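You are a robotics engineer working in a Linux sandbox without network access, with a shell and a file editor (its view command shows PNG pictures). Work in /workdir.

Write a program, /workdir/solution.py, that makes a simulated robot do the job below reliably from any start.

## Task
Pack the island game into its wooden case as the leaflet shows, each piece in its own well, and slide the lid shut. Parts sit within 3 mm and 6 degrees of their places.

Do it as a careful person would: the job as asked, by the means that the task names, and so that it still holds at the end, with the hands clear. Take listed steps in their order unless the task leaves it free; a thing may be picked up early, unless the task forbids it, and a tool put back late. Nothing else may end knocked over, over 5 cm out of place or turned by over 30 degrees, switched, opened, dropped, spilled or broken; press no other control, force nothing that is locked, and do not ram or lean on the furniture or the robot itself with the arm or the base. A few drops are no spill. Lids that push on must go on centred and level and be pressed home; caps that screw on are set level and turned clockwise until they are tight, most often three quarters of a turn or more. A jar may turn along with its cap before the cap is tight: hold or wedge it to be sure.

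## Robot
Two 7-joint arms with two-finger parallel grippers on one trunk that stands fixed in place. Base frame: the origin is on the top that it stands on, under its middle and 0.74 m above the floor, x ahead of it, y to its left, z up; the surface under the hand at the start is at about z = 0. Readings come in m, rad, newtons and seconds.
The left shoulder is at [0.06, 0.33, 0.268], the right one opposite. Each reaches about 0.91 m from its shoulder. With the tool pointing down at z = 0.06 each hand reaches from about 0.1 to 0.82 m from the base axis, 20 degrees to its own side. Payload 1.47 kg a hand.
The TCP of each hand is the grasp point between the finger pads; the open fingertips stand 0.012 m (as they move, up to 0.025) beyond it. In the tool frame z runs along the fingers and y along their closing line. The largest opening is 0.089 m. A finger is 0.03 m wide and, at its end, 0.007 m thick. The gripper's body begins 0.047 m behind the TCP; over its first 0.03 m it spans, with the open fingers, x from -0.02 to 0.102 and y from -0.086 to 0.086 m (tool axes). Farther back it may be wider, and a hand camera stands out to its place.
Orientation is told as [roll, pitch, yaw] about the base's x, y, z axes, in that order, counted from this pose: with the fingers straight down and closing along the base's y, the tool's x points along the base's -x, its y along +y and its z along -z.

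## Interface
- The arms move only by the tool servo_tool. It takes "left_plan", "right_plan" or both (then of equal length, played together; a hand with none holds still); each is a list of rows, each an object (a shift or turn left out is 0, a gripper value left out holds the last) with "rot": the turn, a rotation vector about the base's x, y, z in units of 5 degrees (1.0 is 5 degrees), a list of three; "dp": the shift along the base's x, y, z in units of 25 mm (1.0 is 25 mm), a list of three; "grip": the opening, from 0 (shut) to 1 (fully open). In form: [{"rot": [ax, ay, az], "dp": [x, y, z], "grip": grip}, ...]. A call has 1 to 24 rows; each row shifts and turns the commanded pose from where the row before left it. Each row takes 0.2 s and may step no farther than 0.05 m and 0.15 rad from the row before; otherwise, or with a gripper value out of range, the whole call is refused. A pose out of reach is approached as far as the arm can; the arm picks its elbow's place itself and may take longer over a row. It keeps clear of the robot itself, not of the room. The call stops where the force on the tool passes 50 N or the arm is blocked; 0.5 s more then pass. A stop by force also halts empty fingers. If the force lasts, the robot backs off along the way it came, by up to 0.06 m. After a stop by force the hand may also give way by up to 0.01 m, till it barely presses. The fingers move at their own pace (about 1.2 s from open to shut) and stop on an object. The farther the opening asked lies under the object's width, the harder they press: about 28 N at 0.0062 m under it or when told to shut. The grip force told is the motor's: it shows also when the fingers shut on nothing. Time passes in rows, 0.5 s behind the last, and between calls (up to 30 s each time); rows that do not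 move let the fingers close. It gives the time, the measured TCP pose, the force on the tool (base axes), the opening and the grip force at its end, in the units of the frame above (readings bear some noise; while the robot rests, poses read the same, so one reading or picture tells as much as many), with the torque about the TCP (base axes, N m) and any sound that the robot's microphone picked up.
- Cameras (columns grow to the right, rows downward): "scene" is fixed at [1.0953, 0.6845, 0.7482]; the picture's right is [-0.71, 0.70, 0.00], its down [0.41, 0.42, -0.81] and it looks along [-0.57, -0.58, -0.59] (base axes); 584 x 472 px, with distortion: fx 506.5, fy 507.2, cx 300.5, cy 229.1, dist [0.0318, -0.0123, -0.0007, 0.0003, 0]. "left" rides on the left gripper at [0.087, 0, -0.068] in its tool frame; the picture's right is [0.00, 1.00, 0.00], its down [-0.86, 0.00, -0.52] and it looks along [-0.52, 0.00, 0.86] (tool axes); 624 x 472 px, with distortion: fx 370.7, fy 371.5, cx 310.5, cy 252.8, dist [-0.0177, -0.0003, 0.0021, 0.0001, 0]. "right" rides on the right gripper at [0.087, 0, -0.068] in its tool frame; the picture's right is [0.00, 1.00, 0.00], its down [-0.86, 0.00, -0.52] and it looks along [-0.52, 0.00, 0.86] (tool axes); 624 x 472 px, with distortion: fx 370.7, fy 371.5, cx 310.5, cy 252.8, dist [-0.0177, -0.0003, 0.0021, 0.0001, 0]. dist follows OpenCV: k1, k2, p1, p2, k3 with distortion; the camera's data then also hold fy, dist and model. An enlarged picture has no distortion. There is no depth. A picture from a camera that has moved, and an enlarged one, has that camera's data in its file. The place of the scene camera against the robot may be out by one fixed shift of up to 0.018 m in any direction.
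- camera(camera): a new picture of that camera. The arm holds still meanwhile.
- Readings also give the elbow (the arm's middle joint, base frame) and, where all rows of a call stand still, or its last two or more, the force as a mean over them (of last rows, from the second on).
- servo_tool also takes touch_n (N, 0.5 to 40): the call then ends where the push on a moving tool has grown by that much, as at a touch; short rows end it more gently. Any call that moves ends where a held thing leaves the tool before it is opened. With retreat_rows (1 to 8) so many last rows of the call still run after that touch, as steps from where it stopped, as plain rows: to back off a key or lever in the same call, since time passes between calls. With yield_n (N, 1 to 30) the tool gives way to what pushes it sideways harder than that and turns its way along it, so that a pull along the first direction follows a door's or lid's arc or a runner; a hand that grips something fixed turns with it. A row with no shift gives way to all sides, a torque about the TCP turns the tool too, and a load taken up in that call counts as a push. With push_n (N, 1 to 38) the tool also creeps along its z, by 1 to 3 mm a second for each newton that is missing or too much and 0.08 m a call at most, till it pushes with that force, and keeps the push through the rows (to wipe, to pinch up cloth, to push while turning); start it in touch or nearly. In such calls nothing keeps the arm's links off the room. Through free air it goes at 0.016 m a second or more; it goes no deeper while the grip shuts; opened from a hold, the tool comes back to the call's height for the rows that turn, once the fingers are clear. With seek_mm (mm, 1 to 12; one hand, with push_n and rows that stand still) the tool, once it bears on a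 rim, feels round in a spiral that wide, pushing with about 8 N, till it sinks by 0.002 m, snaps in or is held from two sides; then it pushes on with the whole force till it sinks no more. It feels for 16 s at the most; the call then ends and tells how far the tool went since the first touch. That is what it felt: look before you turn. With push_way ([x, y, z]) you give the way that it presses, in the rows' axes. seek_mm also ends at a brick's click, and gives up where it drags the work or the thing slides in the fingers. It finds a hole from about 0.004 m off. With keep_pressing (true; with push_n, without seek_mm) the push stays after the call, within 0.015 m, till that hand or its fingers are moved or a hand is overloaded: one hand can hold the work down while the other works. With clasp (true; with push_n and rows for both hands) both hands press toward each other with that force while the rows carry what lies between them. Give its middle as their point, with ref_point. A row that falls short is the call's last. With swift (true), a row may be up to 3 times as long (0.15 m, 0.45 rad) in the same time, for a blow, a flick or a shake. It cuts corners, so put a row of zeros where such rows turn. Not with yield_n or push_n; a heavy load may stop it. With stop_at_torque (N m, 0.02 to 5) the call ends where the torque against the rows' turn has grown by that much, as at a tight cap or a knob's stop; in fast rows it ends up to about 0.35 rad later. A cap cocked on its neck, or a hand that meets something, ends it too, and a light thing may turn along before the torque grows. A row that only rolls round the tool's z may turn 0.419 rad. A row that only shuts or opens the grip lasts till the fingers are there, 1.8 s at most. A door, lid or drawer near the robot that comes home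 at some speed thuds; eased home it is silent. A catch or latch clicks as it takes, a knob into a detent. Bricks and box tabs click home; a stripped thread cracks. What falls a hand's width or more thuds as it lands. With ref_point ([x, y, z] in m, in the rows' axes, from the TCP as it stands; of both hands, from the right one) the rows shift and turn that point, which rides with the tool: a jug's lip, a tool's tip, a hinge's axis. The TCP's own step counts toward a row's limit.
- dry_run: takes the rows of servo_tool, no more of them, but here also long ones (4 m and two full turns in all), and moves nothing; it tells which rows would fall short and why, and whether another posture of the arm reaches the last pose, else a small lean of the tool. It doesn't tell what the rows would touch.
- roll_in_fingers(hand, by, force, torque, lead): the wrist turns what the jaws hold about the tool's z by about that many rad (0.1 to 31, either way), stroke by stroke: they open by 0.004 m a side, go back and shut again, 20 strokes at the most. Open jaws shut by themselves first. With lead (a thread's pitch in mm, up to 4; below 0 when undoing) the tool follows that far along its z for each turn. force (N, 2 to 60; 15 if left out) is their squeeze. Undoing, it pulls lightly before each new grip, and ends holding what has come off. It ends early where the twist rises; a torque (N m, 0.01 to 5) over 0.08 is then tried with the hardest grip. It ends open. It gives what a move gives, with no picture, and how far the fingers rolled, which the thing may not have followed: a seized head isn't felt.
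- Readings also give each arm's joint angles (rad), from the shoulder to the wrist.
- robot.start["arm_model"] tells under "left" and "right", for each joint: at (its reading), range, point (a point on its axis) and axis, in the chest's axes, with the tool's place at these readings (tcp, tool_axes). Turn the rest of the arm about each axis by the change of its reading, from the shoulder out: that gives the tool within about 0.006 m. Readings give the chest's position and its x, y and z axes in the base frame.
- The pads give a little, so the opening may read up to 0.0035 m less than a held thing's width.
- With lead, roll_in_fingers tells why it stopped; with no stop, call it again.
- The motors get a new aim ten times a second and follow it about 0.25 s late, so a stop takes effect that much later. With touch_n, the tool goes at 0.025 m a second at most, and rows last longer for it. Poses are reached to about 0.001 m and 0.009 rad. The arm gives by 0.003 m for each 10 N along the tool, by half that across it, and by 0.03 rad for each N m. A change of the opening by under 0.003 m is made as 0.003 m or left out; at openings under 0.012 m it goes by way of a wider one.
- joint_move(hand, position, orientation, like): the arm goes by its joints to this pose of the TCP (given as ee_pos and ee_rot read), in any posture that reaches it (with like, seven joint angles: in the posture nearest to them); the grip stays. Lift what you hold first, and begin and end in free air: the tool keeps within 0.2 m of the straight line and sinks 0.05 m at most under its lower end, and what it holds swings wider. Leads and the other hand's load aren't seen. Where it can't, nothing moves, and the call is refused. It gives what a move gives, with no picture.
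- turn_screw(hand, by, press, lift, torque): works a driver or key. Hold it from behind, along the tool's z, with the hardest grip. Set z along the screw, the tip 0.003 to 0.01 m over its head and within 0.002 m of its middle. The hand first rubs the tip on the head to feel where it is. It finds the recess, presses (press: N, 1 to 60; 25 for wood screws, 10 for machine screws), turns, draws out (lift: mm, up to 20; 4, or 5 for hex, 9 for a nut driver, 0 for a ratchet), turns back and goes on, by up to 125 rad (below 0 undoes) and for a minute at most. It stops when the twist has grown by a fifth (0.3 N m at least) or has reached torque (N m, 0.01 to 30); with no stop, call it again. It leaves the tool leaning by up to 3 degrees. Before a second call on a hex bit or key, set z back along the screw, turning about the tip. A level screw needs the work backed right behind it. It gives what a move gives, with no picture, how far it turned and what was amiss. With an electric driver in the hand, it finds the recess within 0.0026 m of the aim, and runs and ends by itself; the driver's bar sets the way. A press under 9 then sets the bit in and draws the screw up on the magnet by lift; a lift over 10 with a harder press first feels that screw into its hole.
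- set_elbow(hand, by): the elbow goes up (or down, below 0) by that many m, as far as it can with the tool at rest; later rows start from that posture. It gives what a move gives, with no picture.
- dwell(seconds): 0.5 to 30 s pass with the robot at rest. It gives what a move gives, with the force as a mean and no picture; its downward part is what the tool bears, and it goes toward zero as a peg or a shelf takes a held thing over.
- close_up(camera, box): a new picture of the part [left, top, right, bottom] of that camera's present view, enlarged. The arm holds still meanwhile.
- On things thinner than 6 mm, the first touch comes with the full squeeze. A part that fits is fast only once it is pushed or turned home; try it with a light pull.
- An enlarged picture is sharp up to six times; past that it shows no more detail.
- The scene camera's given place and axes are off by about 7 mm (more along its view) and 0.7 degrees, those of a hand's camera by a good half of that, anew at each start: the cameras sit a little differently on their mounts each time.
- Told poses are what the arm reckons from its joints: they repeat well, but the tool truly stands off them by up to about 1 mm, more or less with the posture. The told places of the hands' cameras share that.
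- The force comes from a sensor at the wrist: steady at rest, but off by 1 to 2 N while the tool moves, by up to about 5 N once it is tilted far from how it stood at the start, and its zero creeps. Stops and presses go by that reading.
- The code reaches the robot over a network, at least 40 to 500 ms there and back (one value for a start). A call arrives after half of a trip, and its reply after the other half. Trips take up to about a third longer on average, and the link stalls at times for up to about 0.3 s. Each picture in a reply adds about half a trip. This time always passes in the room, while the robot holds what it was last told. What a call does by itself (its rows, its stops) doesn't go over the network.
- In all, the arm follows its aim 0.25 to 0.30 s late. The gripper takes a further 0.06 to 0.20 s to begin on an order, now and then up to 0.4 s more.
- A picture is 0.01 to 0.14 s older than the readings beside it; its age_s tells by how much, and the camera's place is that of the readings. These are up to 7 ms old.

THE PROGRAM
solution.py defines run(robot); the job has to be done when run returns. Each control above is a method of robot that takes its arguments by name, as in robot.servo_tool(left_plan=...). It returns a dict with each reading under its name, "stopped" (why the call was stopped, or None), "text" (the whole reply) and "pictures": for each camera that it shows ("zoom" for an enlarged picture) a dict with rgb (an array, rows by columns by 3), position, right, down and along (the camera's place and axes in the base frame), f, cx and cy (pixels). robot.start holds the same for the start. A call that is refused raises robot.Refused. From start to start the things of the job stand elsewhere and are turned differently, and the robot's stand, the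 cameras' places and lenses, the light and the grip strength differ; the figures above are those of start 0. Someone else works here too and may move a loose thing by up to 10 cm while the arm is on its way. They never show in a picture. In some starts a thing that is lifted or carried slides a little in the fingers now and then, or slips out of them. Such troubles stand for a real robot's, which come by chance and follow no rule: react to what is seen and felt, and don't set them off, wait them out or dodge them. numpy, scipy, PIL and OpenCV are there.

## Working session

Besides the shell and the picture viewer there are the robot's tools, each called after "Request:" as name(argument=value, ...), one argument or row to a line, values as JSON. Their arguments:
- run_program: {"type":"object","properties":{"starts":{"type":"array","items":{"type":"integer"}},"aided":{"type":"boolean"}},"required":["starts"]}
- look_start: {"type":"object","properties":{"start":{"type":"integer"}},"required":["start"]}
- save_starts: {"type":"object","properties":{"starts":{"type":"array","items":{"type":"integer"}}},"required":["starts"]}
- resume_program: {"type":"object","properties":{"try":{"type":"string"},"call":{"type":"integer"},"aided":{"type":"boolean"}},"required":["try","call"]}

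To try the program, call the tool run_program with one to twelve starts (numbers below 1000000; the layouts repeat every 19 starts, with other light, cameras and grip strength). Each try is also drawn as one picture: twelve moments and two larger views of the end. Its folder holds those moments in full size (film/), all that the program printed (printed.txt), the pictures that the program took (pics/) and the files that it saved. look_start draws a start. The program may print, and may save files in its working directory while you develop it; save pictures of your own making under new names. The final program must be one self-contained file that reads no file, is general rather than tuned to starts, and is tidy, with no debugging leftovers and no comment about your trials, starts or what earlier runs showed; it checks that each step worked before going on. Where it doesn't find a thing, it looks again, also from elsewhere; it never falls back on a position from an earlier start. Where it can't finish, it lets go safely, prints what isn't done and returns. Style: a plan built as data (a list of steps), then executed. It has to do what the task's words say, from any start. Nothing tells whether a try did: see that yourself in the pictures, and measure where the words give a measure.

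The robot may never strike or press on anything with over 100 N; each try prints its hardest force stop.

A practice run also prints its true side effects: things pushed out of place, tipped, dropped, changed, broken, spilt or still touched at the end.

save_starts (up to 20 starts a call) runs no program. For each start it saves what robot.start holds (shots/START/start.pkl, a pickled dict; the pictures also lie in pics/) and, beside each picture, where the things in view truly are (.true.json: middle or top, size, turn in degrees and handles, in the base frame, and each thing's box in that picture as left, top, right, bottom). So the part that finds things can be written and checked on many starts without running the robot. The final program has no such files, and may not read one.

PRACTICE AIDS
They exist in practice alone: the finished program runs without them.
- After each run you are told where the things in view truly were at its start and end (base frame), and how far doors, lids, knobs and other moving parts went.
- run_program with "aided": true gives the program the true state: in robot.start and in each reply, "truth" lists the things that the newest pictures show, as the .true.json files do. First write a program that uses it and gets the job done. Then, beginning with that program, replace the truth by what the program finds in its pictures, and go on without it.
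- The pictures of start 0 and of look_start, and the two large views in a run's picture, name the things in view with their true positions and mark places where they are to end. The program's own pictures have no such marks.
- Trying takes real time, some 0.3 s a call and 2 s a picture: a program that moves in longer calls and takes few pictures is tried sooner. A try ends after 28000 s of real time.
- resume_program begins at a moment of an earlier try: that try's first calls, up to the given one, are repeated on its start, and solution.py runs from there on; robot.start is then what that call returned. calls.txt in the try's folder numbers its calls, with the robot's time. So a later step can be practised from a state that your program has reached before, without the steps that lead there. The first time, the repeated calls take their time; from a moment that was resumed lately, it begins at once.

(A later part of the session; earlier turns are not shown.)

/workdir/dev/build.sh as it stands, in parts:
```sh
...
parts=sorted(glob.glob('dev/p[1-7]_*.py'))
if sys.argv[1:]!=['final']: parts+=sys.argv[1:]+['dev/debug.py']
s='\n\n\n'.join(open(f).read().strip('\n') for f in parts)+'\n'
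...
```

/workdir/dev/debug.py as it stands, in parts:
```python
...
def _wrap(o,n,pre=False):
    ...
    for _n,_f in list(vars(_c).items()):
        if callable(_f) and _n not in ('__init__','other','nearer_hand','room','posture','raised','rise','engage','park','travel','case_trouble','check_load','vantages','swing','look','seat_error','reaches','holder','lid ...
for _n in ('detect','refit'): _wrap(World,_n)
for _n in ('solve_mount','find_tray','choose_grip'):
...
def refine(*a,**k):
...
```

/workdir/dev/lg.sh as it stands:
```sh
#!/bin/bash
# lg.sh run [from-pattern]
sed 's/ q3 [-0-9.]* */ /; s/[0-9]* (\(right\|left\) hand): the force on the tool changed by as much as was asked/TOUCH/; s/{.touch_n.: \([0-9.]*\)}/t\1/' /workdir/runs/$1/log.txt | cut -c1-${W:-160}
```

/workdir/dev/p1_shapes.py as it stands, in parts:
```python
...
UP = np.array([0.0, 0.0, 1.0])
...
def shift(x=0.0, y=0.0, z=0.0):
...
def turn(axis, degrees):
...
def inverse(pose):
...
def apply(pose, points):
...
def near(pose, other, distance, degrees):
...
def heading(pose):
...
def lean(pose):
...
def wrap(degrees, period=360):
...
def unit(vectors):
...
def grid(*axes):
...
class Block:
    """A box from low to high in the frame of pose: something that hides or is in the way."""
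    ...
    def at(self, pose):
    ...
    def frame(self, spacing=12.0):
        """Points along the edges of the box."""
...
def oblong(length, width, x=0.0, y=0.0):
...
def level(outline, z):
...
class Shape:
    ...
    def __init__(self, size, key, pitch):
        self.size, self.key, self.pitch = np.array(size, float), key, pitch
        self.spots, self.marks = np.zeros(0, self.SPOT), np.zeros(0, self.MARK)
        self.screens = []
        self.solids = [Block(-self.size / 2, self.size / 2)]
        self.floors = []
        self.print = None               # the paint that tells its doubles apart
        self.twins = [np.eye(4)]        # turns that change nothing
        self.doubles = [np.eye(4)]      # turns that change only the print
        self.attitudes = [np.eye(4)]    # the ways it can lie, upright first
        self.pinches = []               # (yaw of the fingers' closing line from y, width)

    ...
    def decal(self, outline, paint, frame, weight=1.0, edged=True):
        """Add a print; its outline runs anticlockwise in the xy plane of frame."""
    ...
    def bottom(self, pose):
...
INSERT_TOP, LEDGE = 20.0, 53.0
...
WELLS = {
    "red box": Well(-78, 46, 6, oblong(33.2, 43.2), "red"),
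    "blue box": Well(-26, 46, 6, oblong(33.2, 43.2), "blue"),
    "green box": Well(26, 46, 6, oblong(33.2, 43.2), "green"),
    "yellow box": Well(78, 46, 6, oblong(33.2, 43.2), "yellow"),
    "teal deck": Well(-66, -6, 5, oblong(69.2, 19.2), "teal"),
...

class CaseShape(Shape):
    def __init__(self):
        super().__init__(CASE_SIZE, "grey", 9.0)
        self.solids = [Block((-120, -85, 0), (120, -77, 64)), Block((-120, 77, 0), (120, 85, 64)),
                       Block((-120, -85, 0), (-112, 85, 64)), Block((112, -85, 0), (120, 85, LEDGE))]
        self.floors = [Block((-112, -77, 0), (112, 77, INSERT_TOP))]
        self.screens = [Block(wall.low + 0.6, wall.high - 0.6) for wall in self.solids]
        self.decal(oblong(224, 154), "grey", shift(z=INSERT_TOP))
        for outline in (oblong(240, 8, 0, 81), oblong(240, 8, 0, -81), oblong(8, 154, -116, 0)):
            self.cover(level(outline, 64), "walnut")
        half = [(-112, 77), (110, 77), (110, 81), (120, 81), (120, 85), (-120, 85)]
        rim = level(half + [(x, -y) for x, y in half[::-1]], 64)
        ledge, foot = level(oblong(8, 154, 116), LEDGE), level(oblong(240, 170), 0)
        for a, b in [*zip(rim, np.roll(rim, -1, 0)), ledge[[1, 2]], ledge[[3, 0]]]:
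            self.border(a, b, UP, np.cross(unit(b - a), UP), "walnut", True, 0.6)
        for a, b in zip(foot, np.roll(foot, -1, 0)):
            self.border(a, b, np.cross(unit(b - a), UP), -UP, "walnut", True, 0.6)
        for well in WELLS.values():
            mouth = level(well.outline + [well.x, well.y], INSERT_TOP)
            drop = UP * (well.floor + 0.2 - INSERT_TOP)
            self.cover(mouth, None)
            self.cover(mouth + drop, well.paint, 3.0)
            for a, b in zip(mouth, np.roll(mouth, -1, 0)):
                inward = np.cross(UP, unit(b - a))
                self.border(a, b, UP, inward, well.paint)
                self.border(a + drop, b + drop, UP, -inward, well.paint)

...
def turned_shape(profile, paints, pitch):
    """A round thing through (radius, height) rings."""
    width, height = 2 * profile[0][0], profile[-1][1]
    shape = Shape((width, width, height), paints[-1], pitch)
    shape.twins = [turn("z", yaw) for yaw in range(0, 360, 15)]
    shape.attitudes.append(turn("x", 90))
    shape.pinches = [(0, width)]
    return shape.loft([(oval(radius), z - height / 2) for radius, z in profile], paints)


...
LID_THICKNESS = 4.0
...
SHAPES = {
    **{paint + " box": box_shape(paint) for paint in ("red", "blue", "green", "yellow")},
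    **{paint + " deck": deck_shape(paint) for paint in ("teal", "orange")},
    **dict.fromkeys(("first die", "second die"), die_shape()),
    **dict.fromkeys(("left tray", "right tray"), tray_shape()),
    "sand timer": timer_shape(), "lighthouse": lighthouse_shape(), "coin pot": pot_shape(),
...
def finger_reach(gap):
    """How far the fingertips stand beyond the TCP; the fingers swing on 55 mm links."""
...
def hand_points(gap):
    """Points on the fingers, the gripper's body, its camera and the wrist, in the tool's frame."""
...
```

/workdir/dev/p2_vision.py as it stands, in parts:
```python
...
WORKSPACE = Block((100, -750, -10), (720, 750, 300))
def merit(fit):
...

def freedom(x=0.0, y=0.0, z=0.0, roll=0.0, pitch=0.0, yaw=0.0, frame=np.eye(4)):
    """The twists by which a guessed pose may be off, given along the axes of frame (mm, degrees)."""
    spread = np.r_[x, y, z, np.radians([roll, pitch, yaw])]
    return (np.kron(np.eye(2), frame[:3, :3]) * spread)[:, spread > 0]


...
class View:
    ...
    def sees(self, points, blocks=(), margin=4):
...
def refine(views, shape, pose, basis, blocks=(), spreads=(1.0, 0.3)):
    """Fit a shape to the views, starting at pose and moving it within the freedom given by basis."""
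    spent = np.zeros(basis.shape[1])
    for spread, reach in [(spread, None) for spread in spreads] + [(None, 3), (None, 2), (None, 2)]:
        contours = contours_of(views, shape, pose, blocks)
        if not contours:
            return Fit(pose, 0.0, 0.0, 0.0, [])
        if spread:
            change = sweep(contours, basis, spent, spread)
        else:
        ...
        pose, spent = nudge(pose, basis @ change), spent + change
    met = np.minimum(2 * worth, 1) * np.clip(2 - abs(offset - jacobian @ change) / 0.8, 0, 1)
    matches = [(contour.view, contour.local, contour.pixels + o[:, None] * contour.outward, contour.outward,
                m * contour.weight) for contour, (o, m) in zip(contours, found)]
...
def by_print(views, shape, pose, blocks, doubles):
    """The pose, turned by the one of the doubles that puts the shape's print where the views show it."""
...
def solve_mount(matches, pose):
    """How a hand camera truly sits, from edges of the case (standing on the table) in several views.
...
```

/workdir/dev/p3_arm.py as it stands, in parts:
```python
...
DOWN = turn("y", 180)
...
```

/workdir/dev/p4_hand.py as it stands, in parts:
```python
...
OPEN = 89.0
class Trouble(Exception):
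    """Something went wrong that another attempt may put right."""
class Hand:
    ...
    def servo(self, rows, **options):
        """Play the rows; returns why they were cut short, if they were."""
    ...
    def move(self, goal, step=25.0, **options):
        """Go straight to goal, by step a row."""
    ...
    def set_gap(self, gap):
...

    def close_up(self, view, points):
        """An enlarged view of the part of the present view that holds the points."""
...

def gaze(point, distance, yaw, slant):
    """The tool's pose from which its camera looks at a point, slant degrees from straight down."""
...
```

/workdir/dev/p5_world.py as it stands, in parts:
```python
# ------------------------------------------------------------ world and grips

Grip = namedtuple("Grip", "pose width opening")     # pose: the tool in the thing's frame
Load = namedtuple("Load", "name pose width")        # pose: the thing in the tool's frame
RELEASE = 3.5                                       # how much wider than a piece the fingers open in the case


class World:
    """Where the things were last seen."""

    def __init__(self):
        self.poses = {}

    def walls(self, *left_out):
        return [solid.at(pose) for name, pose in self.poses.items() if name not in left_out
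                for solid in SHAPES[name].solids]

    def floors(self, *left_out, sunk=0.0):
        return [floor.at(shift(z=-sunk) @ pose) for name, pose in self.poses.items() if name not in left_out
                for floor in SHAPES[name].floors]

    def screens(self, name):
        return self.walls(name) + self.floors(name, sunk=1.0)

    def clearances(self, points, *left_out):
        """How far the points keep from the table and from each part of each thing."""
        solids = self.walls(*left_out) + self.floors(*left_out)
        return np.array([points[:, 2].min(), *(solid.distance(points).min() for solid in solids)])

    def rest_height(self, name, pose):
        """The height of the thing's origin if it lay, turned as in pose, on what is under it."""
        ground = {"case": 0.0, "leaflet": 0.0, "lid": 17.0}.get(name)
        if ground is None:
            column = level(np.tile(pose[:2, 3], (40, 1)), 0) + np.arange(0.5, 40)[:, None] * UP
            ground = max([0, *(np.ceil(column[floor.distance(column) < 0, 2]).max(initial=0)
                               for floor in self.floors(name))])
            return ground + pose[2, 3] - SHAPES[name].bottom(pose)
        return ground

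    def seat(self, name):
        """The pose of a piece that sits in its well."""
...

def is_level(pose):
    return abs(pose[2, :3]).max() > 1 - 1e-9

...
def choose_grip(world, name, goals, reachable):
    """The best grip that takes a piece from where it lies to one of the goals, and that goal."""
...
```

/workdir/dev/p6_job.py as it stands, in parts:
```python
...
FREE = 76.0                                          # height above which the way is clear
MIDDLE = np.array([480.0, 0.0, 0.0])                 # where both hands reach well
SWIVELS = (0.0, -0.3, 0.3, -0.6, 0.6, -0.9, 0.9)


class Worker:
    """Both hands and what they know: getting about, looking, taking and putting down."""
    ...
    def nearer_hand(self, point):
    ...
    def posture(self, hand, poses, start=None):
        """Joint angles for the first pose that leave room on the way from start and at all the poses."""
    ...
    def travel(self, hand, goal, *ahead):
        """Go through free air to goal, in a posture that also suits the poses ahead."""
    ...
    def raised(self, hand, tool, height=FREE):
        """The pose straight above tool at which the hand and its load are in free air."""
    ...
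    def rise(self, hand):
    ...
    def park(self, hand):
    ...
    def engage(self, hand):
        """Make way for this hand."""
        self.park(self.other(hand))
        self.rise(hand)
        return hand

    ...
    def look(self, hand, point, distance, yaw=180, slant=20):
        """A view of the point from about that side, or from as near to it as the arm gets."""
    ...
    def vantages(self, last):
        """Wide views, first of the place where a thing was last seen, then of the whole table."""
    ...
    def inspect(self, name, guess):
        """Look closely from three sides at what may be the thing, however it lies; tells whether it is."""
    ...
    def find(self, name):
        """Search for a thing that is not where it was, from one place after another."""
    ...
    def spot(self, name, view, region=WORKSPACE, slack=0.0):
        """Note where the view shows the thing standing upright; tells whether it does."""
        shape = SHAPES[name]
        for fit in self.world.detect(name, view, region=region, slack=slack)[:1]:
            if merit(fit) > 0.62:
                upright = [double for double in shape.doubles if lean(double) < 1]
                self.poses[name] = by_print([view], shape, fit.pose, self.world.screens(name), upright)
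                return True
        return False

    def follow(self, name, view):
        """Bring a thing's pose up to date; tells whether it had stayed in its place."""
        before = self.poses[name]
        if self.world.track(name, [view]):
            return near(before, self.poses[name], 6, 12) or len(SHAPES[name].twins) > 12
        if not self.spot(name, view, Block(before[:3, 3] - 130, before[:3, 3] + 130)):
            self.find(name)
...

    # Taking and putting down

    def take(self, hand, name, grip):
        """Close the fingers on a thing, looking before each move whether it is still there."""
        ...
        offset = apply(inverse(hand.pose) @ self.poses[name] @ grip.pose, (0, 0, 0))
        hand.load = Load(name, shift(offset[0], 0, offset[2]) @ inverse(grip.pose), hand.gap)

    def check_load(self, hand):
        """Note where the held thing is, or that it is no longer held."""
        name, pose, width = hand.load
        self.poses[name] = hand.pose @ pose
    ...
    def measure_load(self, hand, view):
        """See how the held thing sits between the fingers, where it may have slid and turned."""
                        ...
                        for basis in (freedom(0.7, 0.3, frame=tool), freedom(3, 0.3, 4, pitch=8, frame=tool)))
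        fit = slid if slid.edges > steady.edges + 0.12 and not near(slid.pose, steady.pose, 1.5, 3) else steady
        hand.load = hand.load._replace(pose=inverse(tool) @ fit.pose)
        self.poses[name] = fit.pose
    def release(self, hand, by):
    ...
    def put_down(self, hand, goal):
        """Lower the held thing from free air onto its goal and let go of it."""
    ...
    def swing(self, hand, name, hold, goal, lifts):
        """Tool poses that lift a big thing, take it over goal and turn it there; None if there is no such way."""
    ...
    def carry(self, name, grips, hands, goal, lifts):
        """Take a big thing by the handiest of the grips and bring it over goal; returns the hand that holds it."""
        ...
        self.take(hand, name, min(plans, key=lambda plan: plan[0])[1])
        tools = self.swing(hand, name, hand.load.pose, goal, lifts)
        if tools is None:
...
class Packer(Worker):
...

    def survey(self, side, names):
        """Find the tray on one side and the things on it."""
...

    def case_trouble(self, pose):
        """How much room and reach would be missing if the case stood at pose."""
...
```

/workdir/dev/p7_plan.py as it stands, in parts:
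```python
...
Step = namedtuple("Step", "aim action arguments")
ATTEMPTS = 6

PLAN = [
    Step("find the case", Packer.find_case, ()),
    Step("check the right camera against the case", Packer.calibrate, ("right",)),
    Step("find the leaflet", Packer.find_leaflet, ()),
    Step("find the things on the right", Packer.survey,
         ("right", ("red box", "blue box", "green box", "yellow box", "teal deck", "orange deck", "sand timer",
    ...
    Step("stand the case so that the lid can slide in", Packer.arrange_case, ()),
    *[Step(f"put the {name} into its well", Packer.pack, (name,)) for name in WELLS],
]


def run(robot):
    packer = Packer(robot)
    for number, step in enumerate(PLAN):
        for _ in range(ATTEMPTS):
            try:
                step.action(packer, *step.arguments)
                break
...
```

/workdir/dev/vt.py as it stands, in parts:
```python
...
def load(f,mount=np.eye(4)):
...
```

```bash
cd /workdir && python3 - <<'E'
import re
f='dev/p1_shapes.py'; s=open(f).read()
s=s.replace('''class CaseShape(Shape):
    def __init__(self):
''','''class CaseShape(Shape):
    """The case, with the named pieces in their wells."""

    def __init__(self, packed=()):
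''')
s=s.replace('''        self.decal(oblong(224, 154), "grey"''','''        pieces = [SHAPES[name].solids[0].at(seat_in_case(name)) for name in packed]
        self.solids += pieces
        self.screens += pieces
        self.decal(oblong(224, 154), "grey"''')
s=s.replace('''class CaseShape(Shape):''','''def seat_in_case(name):
    well = WELLS[name]
    return shift(well.x, well.y, well.floor + 0.8 + SHAPES[name].size[2] / 2)


class CaseShape(Shape):''')
open(f,'w').write(s)

f='dev/p4_hand.py'; s=open(f).read()
a=s.index("    def close_up("); b=s.index("def gaze(")
s=s[:a].rstrip('\n')+'\n\n\n'+s[b:]
open(f,'w').write(s)

f='dev/p5_world.py'; s=open(f).read()
a=s.index("def is_level(")
s='''# ------------------------------------------------------------ world and grips

Grip = namedtuple("Grip", "pose width opening")         # pose: the tool in the thing's frame
Load = namedtuple("Load", "name pose width origin")     # pose: the thing in the tool's frame
RELEASE = 3.5                                           # how much wider than a piece the fingers open in the case
CASE_GRIPS = [Grip(turn("z", side) @ shift(0, 81, 26 + finger_reach(8)) @ turn("z", flip) @ DOWN, 8, 30)
              for side in (0, 180) for flip in (0, 180)]
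LID_GRIP = Grip(shift(108.5, 0, LID_THICKNESS + 2 + finger_reach(14)) @ turn("z", 90) @ DOWN, 14, 36)


class World:
    """Where the things were last seen; the packed pieces count as parts of the case."""

    def __init__(self):
        self.poses, self.shapes, self.packed = {}, dict(SHAPES), set()

    def note_packed(self, name):
        self.packed.add(name)
        self.shapes["case"] = CaseShape(self.packed)
        del self.poses[name]

    def note_loose(self, name):
        self.packed.remove(name)
        self.shapes["case"] = CaseShape(self.packed)
        self.poses[name] = self.seat(name)

    def walls(self, *left_out):
        return [solid.at(pose) for name, pose in self.poses.items() if name not in left_out
                for solid in self.shapes[name].solids]

    def floors(self, *left_out, sunk=0.0):
        return [floor.at(shift(z=-sunk) @ pose) for name, pose in self.poses.items() if name not in left_out
                for floor in self.shapes[name].floors]

    def screens(self, name):
        return self.walls(name) + self.floors(name, sunk=1.0)

    def clearances(self, points, *left_out):
        """How far the points keep from the table and from each part of each thing."""
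        solids = self.walls(*left_out) + self.floors(*left_out)
        return np.array([points[:, 2].min(), *(solid.distance(points).min() for solid in solids)])

    def crowding(self, tool, gap, name, wanted):
        """How badly the hand, at tool, lacks the wanted clearance."""
        clearances = self.clearances(apply(tool, hand_points(gap)), name)
        return np.inf if clearances.min() < -0.5 else (np.maximum(wanted - clearances, 0) ** 2).sum()

    def rest_height(self, name, pose):
        """The height of the thing's origin if it lay, turned as in pose, on what is under it."""
        if name not in WELLS:
            return 17.0 if name == "lid" else 0.0
        column = level(np.tile(pose[:2, 3], (40, 1)), 0) + np.arange(0.5, 40)[:, None] * UP
        ground = max([0, *(np.ceil(column[floor.distance(column) < 0, 2]).max(initial=0) for floor in self.floors())])
        return ground + pose[2, 3] - SHAPES[name].bottom(pose)

    def seat(self, name):
        """The pose of a piece that sits in its well."""
        return self.poses["case"] @ seat_in_case(name)

    def is_seated(self, name, pose):
        seat, twins = self.seat(name), SHAPES[name].twins
        if SHAPES[name].round:
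            return near(pose, seat, 2.5, 180) and lean(pose) < 5
        return any(near(pose @ twin, seat, 2.5, 5) for twin in twins)

    def shows_seated(self, name, views):
        basis = freedom(0.6, 0.6, 3, 2, 2, 2)
        fit = refine(views, SHAPES[name], self.seat(name), basis, self.screens(name))
        return is_sure(fit) and self.is_seated(name, fit.pose)

    def lid_place(self, short, lift=0.6):
        """The pose of the lid in line with its grooves, short of shut by that much."""
        return self.poses["case"] @ shift(3.5 + short, 0, LEDGE + lift)

    def lid_shortfall(self):
        """How far the lid has yet to slide; infinite if it is not in line with the grooves."""
        short = (inverse(self.lid_place(0)) @ self.poses["lid"])[0, 3]
        return short if near(self.poses["lid"], self.lid_place(short), 6, 4) else np.inf

    def detect(self, name, view, attitudes=None, region=WORKSPACE, slack=0.0):
        shape = self.shapes[name]
        return detect(view, shape, attitudes or shape.attitudes[:1], lambda pose: self.rest_height(name, pose),
                      region, self.walls(name), slack)

    def refit(self, name, views, pose, spread, flat):
        """Fit a thing that may be off from pose by spread, if flat only along the table."""
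        angle = np.degrees(min(2 * spread / SHAPES[name].size.max(), 0.2))
        tilt = () if flat else (spread, angle, angle)
        return refine(views, self.shapes[name], pose, freedom(spread, spread, *tilt, yaw=angle), self.screens(name))

    def track(self, name, views, spread=3.0):
        """Follow a thing near where it was last seen; tells whether it is still there."""
        pose = self.poses[name]
        fit = self.refit(name, views, pose, spread, flat=name != "lid" and is_level(pose))
        if is_sure(fit):
            self.poses[name] = fit.pose
        return is_sure(fit)


'''+s[a:]
s=s.replace('''    return abs(pose[2, :3]).max() > 1 - 1e-9''','''    return abs(pose[2, :3]).max() > 1 - 1e-9''')
open(f,'w').write(s)

f='dev/p2_vision.py'; s=open(f).read()
s=s.replace('''def freedom(''','''def is_sure(fit):
    return merit(fit) > 0.5 and fit.edges > 0.48


def freedom(''',1)
s=s.replace('''    met = np.minimum(2 * worth, 1) * np.clip(2 - abs(offset - jacobian @ change) / 0.8, 0, 1)
''','''    leeway = np.concatenate([0.35 * np.linalg.norm(contour.jacobian[:, :3], axis=1) for contour in contours]).clip(0.8)
    met = np.minimum(2 * worth, 1) * np.clip(2 - abs(offset - jacobian @ change) / leeway, 0, 1)
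''')
open(f,'w').write(s)

f='dev/p1_shapes.py'; s=open(f).read()
s=s.replace('''        self.print = None  ''','''        self.round = False
        self.print = None  ''')
s=s.replace('''    shape.twins = [turn("z", yaw) for yaw in range(0, 360, 15)]
''','''    shape.round, shape.twins = True, [turn("z", yaw) for yaw in range(0, 360, 15)]
''')
open(f,'w').write(s)

f='dev/p6_job.py'; s=open(f).read()
s=s.replace('''        """Make way for this hand."""
        self.park(self.other(hand))
''','''        """Make way for this hand."""
        if not self.other(hand).load:
            self.park(self.other(hand))
''')
s=s.replace("return near(before, self.poses[name], 6, 12) or len(SHAPES[name].twins) > 12","return near(before, self.poses[name], 6, 180 if SHAPES[name].round else 12)")
s=s.replace('''        shape = SHAPES[name]
        for fit in self.world.detect(name, view, region=region, slack=slack)[:1]:
            if merit(fit) > 0.62:
                upright = [double for double in shape.doubles if lean(double) < 1]
                self.poses[name] = by_print([view], shape, fit.pose, self.world.screens(name), upright)
                return True
        return False
''','''        for fit in self.world.detect(name, view, region=region, slack=slack)[:1]:
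            if merit(fit) > 0.62 and fit.edges > 0.58:
                self.poses[name] = fit.pose
                self.read_print(name, view)
                return True
        return False

    def read_print(self, name, view):
        """Tell by its print which way a thing faces."""
        shape, pose = SHAPES[name], self.poses[name]
        doubles = [double for double in shape.doubles if lean(pose @ double @ inverse(pose)) < 20]
        self.poses[name] = by_print([view], shape, pose, self.world.screens(name), doubles)
''')
s=s.replace("@ inverse(grip.pose), hand.gap)","@ inverse(grip.pose), hand.gap, self.poses[name])")
s=s.replace("name, pose, width = hand.load","name, pose, width, _ = hand.load")
s=s.replace('''        fit = slid if slid.edges > steady.edges + 0.12 and not near(slid.pose, steady.pose, 1.5, 3) else steady
''','''        aside = np.linalg.norm(np.cross(slid.pose[:3, 3] - steady.pose[:3, 3], unit(steady.pose[:3, 3] - view.eye)))
        fit = slid if slid.edges > steady.edges + 0.1 and (aside > 1 or not near(slid.pose, steady.pose, 3, 3)) else steady
''')
a=s.index('''        tools = self.swing(hand, name, hand.load.pose, goal, lifts)''')
s=s[:a]+'''        self.bring(hand, goal, lifts)
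        return hand

    def bring(self, hand, goal, lifts):
        """Bring the big thing that the hand holds over goal."""
        tools = self.swing(hand, hand.load.name, hand.load.pose, goal, lifts)
        if tools is None:
            raise Trouble(f"there is no way to carry the {hand.load.name}")
        hand.move(tools[0], step=8)
        for tool in tools[1:]:
            self.check_load(hand)
            self.travel(hand, tool)
        self.check_load(hand)

    def hover(self, hand, goal):
        """Bring the held piece through free air over goal; returns the view from there."""
        self.rise(hand)
        self.check_load(hand)
        tool = goal @ inverse(hand.load.pose)
        self.travel(hand, self.raised(hand, tool), tool)
        view = hand.view()
        self.measure_load(hand, view)
        return view


class Packer(Worker):
    """The steps of the job."""

    def find_leaflet(self):
        """Find the leaflet's stand, which the arms have to keep clear of."""
        for yaw in (180, 160, 200):
            view = self.look(self.right, (250, 0, 90), 480, yaw, 45)
            if self.spot("leaflet", view, slack=6.0) and self.world.track("leaflet", [view], 10.0):
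                return

    def find_case(self):
        if not any(self.spot("case", view, slack=6.0) for view in self.vantages(None)):
            raise Trouble("the case is nowhere to be seen")

    def calibrate(self, side):
        """Work out how a hand's camera truly sits, from four views of the case."""
        hand, matches = getattr(self, side), []
        for aside, distance, yaw, slant in ((-30, 270, 90, 25), (30, 270, 270, 25), (-70, 200, 180, 28), (70, 200, 180, 28)):
            view = self.look(hand, self.poses["case"][:3, 3] + [0, aside, 30], distance, yaw, slant)
            fit = self.world.refit("case", [view], self.poses["case"], 6.0, False)
            if fit.edges < 0.7 and self.spot("case", view, slack=6.0):
                fit = self.world.refit("case", [view], self.poses["case"], 3.0, False)
            if fit.edges < 0.7:
                self.find_case()
                raise Trouble("the case has moved")
            matches += fit.matches
        mount, self.poses["case"], misfit = solve_mount(matches, self.poses["case"])
        if misfit > 0.9:
            raise Trouble(f"the views of the {side} camera do not agree")
        hand.mount = mount

'''+s[s.index("    def survey("):s.index("    def case_trouble(")]+'''    def lid_trouble(self, pose):
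        """How much room and reach would be missing for the packing and the lid if the case stood at pose."""
        lid_way = apply(pose, Block((-130, -125, 60), (370, 125, 100)).frame())
        far_well, handle = apply(pose, [(89, 0, 0), (360, 0, 0)])
        return (np.maximum(-self.world.clearances(lid_way, "case", "lid"), 0).max()
                + sum(max(np.linalg.norm(point[:2] - hand.arm.shoulder[:2]) - 650, 0)
                      for hand, point in ((self.right, far_well), (self.left, handle), (self.left, pose[:3, 3]))))

    def arrange_case(self):
        """Stand the case between the trays with its open end to the left, where the lid has room to slide in."""
        def cost(pose):
            tight = np.maximum(10 - self.world.clearances(apply(pose, outline), "case")[1:], 0).max()
            return 10 * tight + self.lid_trouble(pose) + np.linalg.norm(pose[:3, 3] - MIDDLE) / 20

        self.glance("case")
        case, outline = self.poses["case"], Block((-120, -85, 3), (120, 85, 64)).frame()
        goal = min((shift(x, y) @ turn("z", 90) for x, y in grid(range(440, 521, 20), range(-140, 141, 7))), key=cost)
        if is_level(case) and case[2, 3] < 2 and abs(wrap(heading(case) - 90)) < 15 \\
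                and self.lid_trouble(case) < self.lid_trouble(goal) + 10:
            return
        hand = self.left if case[1, 3] + goal[1, 3] > 0 else self.right
        hand = self.carry("case", CASE_GRIPS, [hand, self.other(hand)], goal, CASE_LIFTS)
        self.put_down(hand, goal)
        if not self.glance("case"):
            raise Trouble("the case does not stand where it should")

    def insert(self, hand, twin):
        """Bring the held piece over its well, lower it and feel it in; tells whether it went down."""
        name = hand.load.name
        depth = INSERT_TOP - WELLS[name].floor
        if not self.follow("case", self.hover(hand, self.world.seat(name) @ twin)):
            return False
        tool = self.world.seat(name) @ twin @ inverse(hand.load.pose)
        inward = self.poses["case"][:3, 1] * 2.5 * (WELLS[name].y < -40)
        hand.move(shift(*inward) @ self.raised(hand, tool, FREE - 6))
        if hand.move(shift(z=depth + 2) @ tool, touch_n=4) is None:
            hand.move(shift(z=-1.5) @ tool, step=2.5, touch_n=3)
        self.check_load(hand)
        if 3 < hand.pose[2, 3] - tool[2, 3] < depth + 5:
            hand.servo([{}] * 3, push_n=6, seek_mm=3)
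            self.check_load(hand)
        return hand.pose[2, 3] - tool[2, 3] < depth / 2

    def pack(self, name):
        """Put a piece into its well."""
        self.glance(name)
        if not self.world.is_seated(name, self.poses[name]):
            hand = self.engage(self.nearer_hand(self.poses[name][:3, 3]))
            seats = [self.world.seat(name) @ twin for twin in SHAPES[name].twins]
            plan = choose_grip(self.world, name, seats, lambda tool: self.posture(hand, [tool]) is not None)
            if plan is None:
                raise Trouble(f"there is no way to take the {name}")
            grip, goal = plan
            twin = inverse(self.world.seat(name)) @ goal
            self.take(hand, name, grip)
            if not any(self.insert(hand, twin) for _ in range(3)):
                raise Trouble(f"the {name} does not go into its well")
            self.release(hand, RELEASE)
            self.rise(hand)
            hand.set_gap(OPEN)
            view = hand.view()
            self.world.track("case", [view])
            if not self.world.shows_seated(name, [view]):
                self.examine(name)
                if not self.world.is_seated(name, self.poses[name]):
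                    raise Trouble(f"the {name} does not sit in its well")
        self.world.note_packed(name)

    def review(self):
        """See that each piece still sits in its well, and put back any that does not."""
        self.glance("case")
        middle = apply(self.poses["case"], (0, 0, 30))
        views = [self.look(self.left, middle, 250, yaw, 25) for yaw in (120, 240)]
        self.world.track("case", views)
        for name in WELLS:
            if name in self.world.packed:
                self.world.note_loose(name)
            if name in self.poses and self.world.shows_seated(name, views):
                self.world.note_packed(name)
            else:
                self.examine(name)
                self.pack(name)

    def sight_lid(self):
        """See with the right camera how the held lid stands against the case's open end."""
        hand = self.left
        self.check_load(hand)
        view = self.look(self.right, apply(self.poses["case"], (110, 0, 50)), 320, heading(self.poses["case"]), 42)
        if not self.follow("case", view):
            raise Trouble("the case has moved")
        self.check_load(hand)
        if not self.world.track("lid", [view]) and not self.world.track("lid", [view], 8.0):
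            raise Trouble("the lid is not where the hand should hold it")
        hand.load = hand.load._replace(pose=inverse(hand.pose) @ self.poses["lid"])

    def steer_lid(self, short, lift=0.6):
        """Move the held lid along the line of the grooves; tells whether it went freely."""
        stopped = self.left.move(self.world.lid_place(short, lift) @ inverse(self.left.load.pose), step=5, touch_n=2.5)
        self.check_load(self.left)
        return not stopped

    def feed_lid(self):
        """Bring the lid to the case's open end and feed its nose into the grooves."""
        self.examine("lid")
        if self.world.lid_shortfall() < LID_FED:
            return
        self.arrange_case()
        self.carry("lid", [LID_GRIP], [self.left], self.world.lid_place(LID_CLEAR, 3), LID_LIFTS)
        self.measure_load(self.left, self.left.view())
        self.sight_lid()
        self.steer_lid(LID_CLEAR - 6, 2.5)
        self.sight_lid()
        if all(self.steer_lid(*place) for place in ((235, 2.5), (220, 2.5), (210,), (LID_FED - 20,))):
            self.sight_lid()
        if not self.world.lid_shortfall() < LID_FED:
            raise Trouble("the lid does not enter its grooves")

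    def shut_lid(self):
        """Slide the lid up to the far wall, let go of it and see that it is shut."""
        hand = self.left
        if not hand.load:
            self.feed_lid()
        if not hand.load:
            self.take(hand, "lid", LID_GRIP)
        self.park(self.right)
        if self.steer_lid(4):
            self.steer_lid(-2)
        self.release(hand, 10)
        self.rise(hand)
        middle = apply(self.poses["case"], (-30, 0, LEDGE))
        views = [self.look(hand, middle, 260, heading(self.poses["case"]) + swing, 35) for swing in (0, 60)]
        if not (self.world.track("lid", views) and self.world.track("case", views, 7.0)
                and abs(self.world.lid_shortfall()) < 1.5):
            raise Trouble("the lid is not shut")

    def withdraw(self):
        for hand in (self.left, self.right):
            self.park(hand)

    def let_go(self):
        """Put whatever a hand holds back where it came from."""
        for hand in (hand for hand in (self.left, self.right) if hand.load):
            self.check_load(hand)
            name, origin = hand.load.name, hand.load.origin
            self.park(self.other(hand))
            if name in WELLS:
                self.hover(hand, origin)
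            else:
                if name == "lid" and self.world.lid_shortfall() < LID_CLEAR:
                    hand.move(shift(*self.poses["lid"][:3, 0] * (LID_CLEAR - self.world.lid_shortfall())) @ hand.aim, step=5)
                    self.check_load(hand)
                self.bring(hand, origin, LID_LIFTS if name == "lid" else CASE_LIFTS)
            self.put_down(hand, origin)
'''
s=s.replace('''    # Taking and putting down
''','''    def glance(self, name):
        """Look whether a thing is still in its place, and where its neighbours are; tells whether it is."""
        if name not in self.poses:
            self.find(name)
        point = self.poses[name][:3, 3]
        distance, yaw, slant = (210, 200, 38) if name in WELLS else (280, 180, 20)
        view = self.look(self.nearer_hand(point), point, distance, yaw, slant)
        stayed = self.follow(name, view)
        if stayed:
            self.read_print(name, view)
        for other in [other for other in WELLS if other != name and other in self.poses]:
            place = self.poses[other][:3, 3]
            if view.sees(place[None], self.world.walls(other), 50)[0] and not self.world.track(other, [view]):
                self.spot(other, view, Block(place - 130, place + 130))
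        return stayed

    def examine(self, name):
        """Find out exactly how a thing lies."""
        if name not in self.poses or not self.inspect(name, self.poses[name]):
            self.find(name)

    # Taking and putting down
''')
s=s.replace('''SWIVELS = (0.0, -0.3, 0.3, -0.6, 0.6, -0.9, 0.9)
''','''SWIVELS = (0.0, -0.3, 0.3, -0.6, 0.6, -0.9, 0.9)
CASE_LIFTS, LID_LIFTS = (10, 28, 45, 62), (72, 110, 150)
LID_CLEAR, LID_FED = 246.0, 190.0                    # the lid's way to go from outside the case, and once fed in
''')
open(f,'w').write(s)

f='dev/p7_plan.py'; s=open(f).read()
s=s.replace('''PLAN = [
''','''PLAN = [
    Step("find the leaflet", Packer.find_leaflet, ()),
''').replace('''    Step("find the leaflet", Packer.find_leaflet, ()),
    Step("find the things on the right"''','''    Step("find the leaflet more exactly", Packer.find_leaflet, ()),
    Step("find the things on the right"''')
s=s.replace('''for name in WELLS],
''','''for name in WELLS],
    Step("see that all pieces sit in their wells", Packer.review, ()),
    Step("feed the lid into its grooves", Packer.feed_lid, ()),
    Step("slide the lid shut", Packer.shut_lid, ()),
    Step("take the hands away", Packer.withdraw, ()),
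''')
s=s.replace('''        for _ in range(ATTEMPTS):
            try:
''','''        for attempt in range(ATTEMPTS):
            try:
                if attempt:
                    packer.let_go()
''')
open(f,'w').write(s)
f='dev/debug.py'; s=open(f).read()
s=s.replace("'case_trouble',","'lid_trouble','read_print',")
s=s.replace("for _n in ('detect','refit'): _wrap(World,_n)","for _n in ('detect','refit','shows_seated','lid_shortfall'): _wrap(World,_n)\nPLAN=[s._replace(action=getattr(Packer,s.action.__name__)) for s in PLAN]")
open(f,'w').write(s)
E
dev/build.sh; dev/lg.sh 008_start1 | head -22 | grep -v '^#'
```

```text
1779 lines
> spot case V3
 detect case V3 => [(539.9 -2.6 7.2 y87.6 l0.0) e0.94 p0.98 s1.00 m0.95 (541.0 36.0 6.1 y-92.5 l0.0) e0.35 p0.37 s1.00 m0.35 (577.3 30.3 9.1 y177.6 l0.0) e0.29 
< spot True
refit case [V5] (539.9 -2.6 7.2 y87.6 l0.0) 6.00 False => (533.0 -9.5 7.6 y87.6 l0.3) e0.95 p0.97 s1.00 m0.96
refit case [V7] (539.9 -2.6 7.2 y87.6 l0.0) 6.00 False => (532.4 4.5 7.3 y87.6 l0.4) e0.94 p0.96 s1.00 m0.94
refit case [V9] (539.9 -2.6 7.2 y87.6 l0.0) 6.00 False => (539.6 -2.3 7.2 y87.6 l0.4) e0.98 p0.97 s0.96 m0.98
solve_mount => (array([ 1.81,  1.9 ,  9.48, -0.28, -0.32, -0.06]), '[(532.7 -2.5 0.0 y87.5 l0.0) 0.26]')
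> spot leaflet V11
 detect leaflet V11 => [(217.5 40.5 0.0 y90.5 l0.0) e0.61 p0.63 s0.84 m0.62 (131.0 -141.7 0.0 y91.0 l0.0) e0.34 p0.57 s0.88 m0.42 (131.9 19.3 -0.0 y150.1 l0.0) 
< spot False
> spot leaflet V13
 detect leaflet V13 => [(117.4 202.0 0.0 y88.9 l0.0) e0.37 p0.63 s0.71 m0.46 (122.4 -177.1 0.0 y-178.5 l0.0) e0.30 p0.69 s0.74 m0.43 (208.9 35.0 0.0 y97.0 l0.0)
< spot False
> spot leaflet V15
```

```bash
cd /workdir && ls dev runs && wc -l dev/p*.py && cat dev/build.sh dev/debug.py
```

```text
dev:
build.sh
col.py
debug.py
e1.py
e2.py
e3.py
e4.py
e5.py
e6.py
e7.py
e8.py
geo.py
geo_case.py
leaf.py
lg.sh
m.png
m2.png
m4r.pkl
mont.py
o0.txt
o1.txt
p1_shapes.py
p2_vision.py
p3_arm.py
p4_hand.py
p5_world.py
p6_job.py
p7_plan.py
r1.py
r2.py
r3.py
r4.py
show.py
sum10.py
t1.py
t10.py
t11.py
t12.py
t13.py
t14.py
t15.py
t16.py
t17.py
t18.py
t19.py
t2.py
t20.py
t21.py
t22.py
t3.py
t4.py
t5.py
t6.py
t7.py
t8.py
t9.py
tab.py
v.pkl
vt.py
xlib.py

runs:
002_start17
003_start1
004_start4
005_start4
006_start4
007_start0
007_start1
007_start9
008_start1
008_start2
009_start1
010_start1
011_start1
  478 dev/p1_shapes.py
  371 dev/p2_vision.py
   64 dev/p3_arm.py
   85 dev/p4_hand.py
  146 dev/p5_world.py
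  498 dev/p6_job.py
   39 dev/p7_plan.py
 1681 total
#!/bin/bash
# build.sh [final | experiment.py]
cd /workdir
python3 - "$@" <<'PY'
import glob,sys
parts=sorted(glob.glob('dev/p[1-7]_*.py'))
if sys.argv[1:]!=['final']: parts+=sys.argv[1:]+['dev/debug.py']
s='\n\n\n'.join(open(f).read().strip('\n') for f in parts)+'\n'
compile(s,'solution.py','exec'); open('solution.py','w').write(s); print(s.count('\n'),'lines')
PY
# ---- dev only
import pickle as _pk, time as _tm, traceback as _tb, contextlib as _cl
np.set_printoptions(suppress=True,linewidth=200)
def _ps(p): return '(%.1f %.1f %.1f y%.1f l%.1f)'%(*p[:3,3],heading(p),lean(p))
def _ts(p): return '(%.1f %.1f %.1f y%.1f l%.1f)'%(*p[:3,3],tool_yaw(p),lean(p@DOWN))
def _s(x):
    if isinstance(x,Fit): return '%s e%.2f p%.2f s%.2f m%.2f'%(_ps(x.pose),x.edges,x.paint,x.seen,merit(x))
    if isinstance(x,np.ndarray) and x.shape==(4,4): return _ts(x) if x[2,2]<-.3 else _ps(x)
    if isinstance(x,np.ndarray): return str(x.round(2)) if x.size<9 else 'arr'
    if isinstance(x,Hand): return x.name
    if isinstance(x,View): return 'V%s'%getattr(x,'n','?')
    if isinstance(x,(list,tuple)): return '['+' '.join(_s(k) for k in x[:4])+']'
    if isinstance(x,float): return '%.2f'%x
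    if isinstance(x,(Block,Shape,Worker,World)) or callable(x): return ''
    return str(x)[:110]
_D=[0]; _CALLS=[]; _PK=[None]
def _wrap(o,n,pre=False):
    f=o[n] if isinstance(o,dict) else getattr(o,n,None)
    if f is None: return
    def g(*a,**k):
        t=' '.join(x for x in map(_s,a) if x)
        if a and isinstance(a[0],Worker): _PK[0]=a[0]
        if pre: print(' '*_D[0]+'>',n,t)
        _D[0]+=1
        try: r=f(*a,**k)
        finally: _D[0]-=1
        if not pre: print(' '*_D[0]+n,t,'=>',_s(r))
        elif r is not None: print(' '*_D[0]+'<',n,_s(r))
        return r
    o.__setitem__(n,g) if isinstance(o,dict) else setattr(o,n,g)
for _c in (Worker,Packer):
    for _n,_f in list(vars(_c).items()):
        if callable(_f) and _n not in ('__init__','other','nearer_hand','room','posture','raised','rise','engage','park','travel','lid_trouble','read_print','check_load','vantages','swing','look','seat_error','reaches','holder','lid_place','is_seated','lid_offset'): _wrap(_c,_n,True)
for _n in ('detect','refit','shows_seated','lid_shortfall'): _wrap(World,_n)
PLAN=[s._replace(action=getattr(Packer,s.action.__name__)) for s in PLAN]
for _n in ('solve_mount','find_tray','choose_grip'):
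    def _mk(n,f):
        def g(*a,**k):
            r=f(*a,**k); print(' '*_D[0]+n,'=>',_s(r) if n!='solve_mount' else ((twist_to(np.eye(4),r[0])*[1,1,1,57.3,57.3,57.3]).round(2),_s(r[1:]))); return r
        return g
    globals()[_n]=_mk(_n,globals()[_n])
_rf=refine
def refine(*a,**k):
    r=_rf(*a,**k)
    import sys
    f=sys._getframe(1)
    while f.f_code.co_name.startswith('<'): f=f.f_back
    if f.f_code.co_name not in ('detect','refit'): print(' '*_D[0]+'refine',_s(a[0]),_s(a[2]),'=>',_s(r))
    return r
_vi=View.__init__
def _vinit(s,p,*a,**k): _vi(s,p,*a,**k); s.n=len(_CALLS)
View.__init__=_vinit
class _Rec:
    def __init__(s,r): s.r=r; s.start=r.start; s.Refused=r.Refused
    def __getattr__(s,n):
        def g(**k):
            try: r=getattr(s.r,n)(**k)
            except s.r.Refused as e: print(' '*_D[0]+'REFUSED',n,e); _CALLS.append((n,k,None,None)); raise
            r=dict(r); P=_PK[0]
            _CALLS.append((n,k,r,P and dict(poses={a:b.copy() for a,b in P.poses.items()},hands={h.name:(h.mount,h.gains,h.load and tuple(h.load)) for h in (P.left,P.right)})))
            h=k.get('hand') or ('left' if 'left_plan' in k else 'right' if 'right_plan' in k else None)
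            if h:
                p=rigid(Rotation.from_euler('xyz',r[h+'_ee_rot']).as_matrix(),1000*np.array(r[h+'_ee_pos']))@DOWN
                o={a:b for a,b in k.items() if a not in('hand','position','orientation','like',h+'_plan')}
                print(' '*_D[0]+'#%d t%.0f %s %s'%(len(_CALLS),r['time_s'],h[0],n[0]),_ts(p),'F',*r[h+'_contact_force'],'T',*r[h+'_torque'],'g%.1f/%.0f'%(1000*r[h+'_finger_gap'],r[h+'_grasp_force']),'q3 %.2f'%r[h+'_joint angles'][2],o or '',(r['stopped'] or '')[15:90].split(';')[0],*[l for l in r['text'].split('\n') if 'sound' in l or 'heard' in l])
            return r
        return g
def _restore(P,snap):
    P.poses.update(snap['poses'])
    for h in (P.left,P.right):
        h.mount,h.gains,l=snap['hands'][h.name]; h.load=l and Load(*l)
_run=globals().get('experiment',run)
def run(robot):
    import io
    o=io.StringIO(); t=_tm.process_time()
    with _cl.redirect_stdout(o):
        try: _run(_Rec(robot))
        except Exception: _tb.print_exc(file=o); print('CRASH')
    open('log.txt','w').write(o.getvalue())
    _pk.dump((dict(robot.start),_CALLS),open('calls.pkl','wb'))
    print('\n'.join(l[:200] for l in o.getvalue().split('\n') if l.startswith(('Trying','Not done','The game','CRASH'))),'cpu %.0f'%(_tm.process_time()-t))
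def _resume(robot,d,i=-1,first=None):
    st,calls=_pk.load(open('/workdir/runs/%s/calls.pkl'%d,'rb'))
    if first: st=_pk.load(open('/workdir/runs/%s/calls.pkl'%first,'rb'))[0]
    robot.start={**st,**{k:v for k,v in dict(robot.start).items() if k!='pictures'}}
    P=Packer(robot); _restore(P,calls[i][3]); _PK[0]=P; return P
def _tr(r):
    print('TRUTH',[(t['name'][:9],t['centre'],t['yaw'],t.get('tilt')) for t in r.get('truth') or [] if 'lid' in t['name'] or 'case' in t['name']])
```

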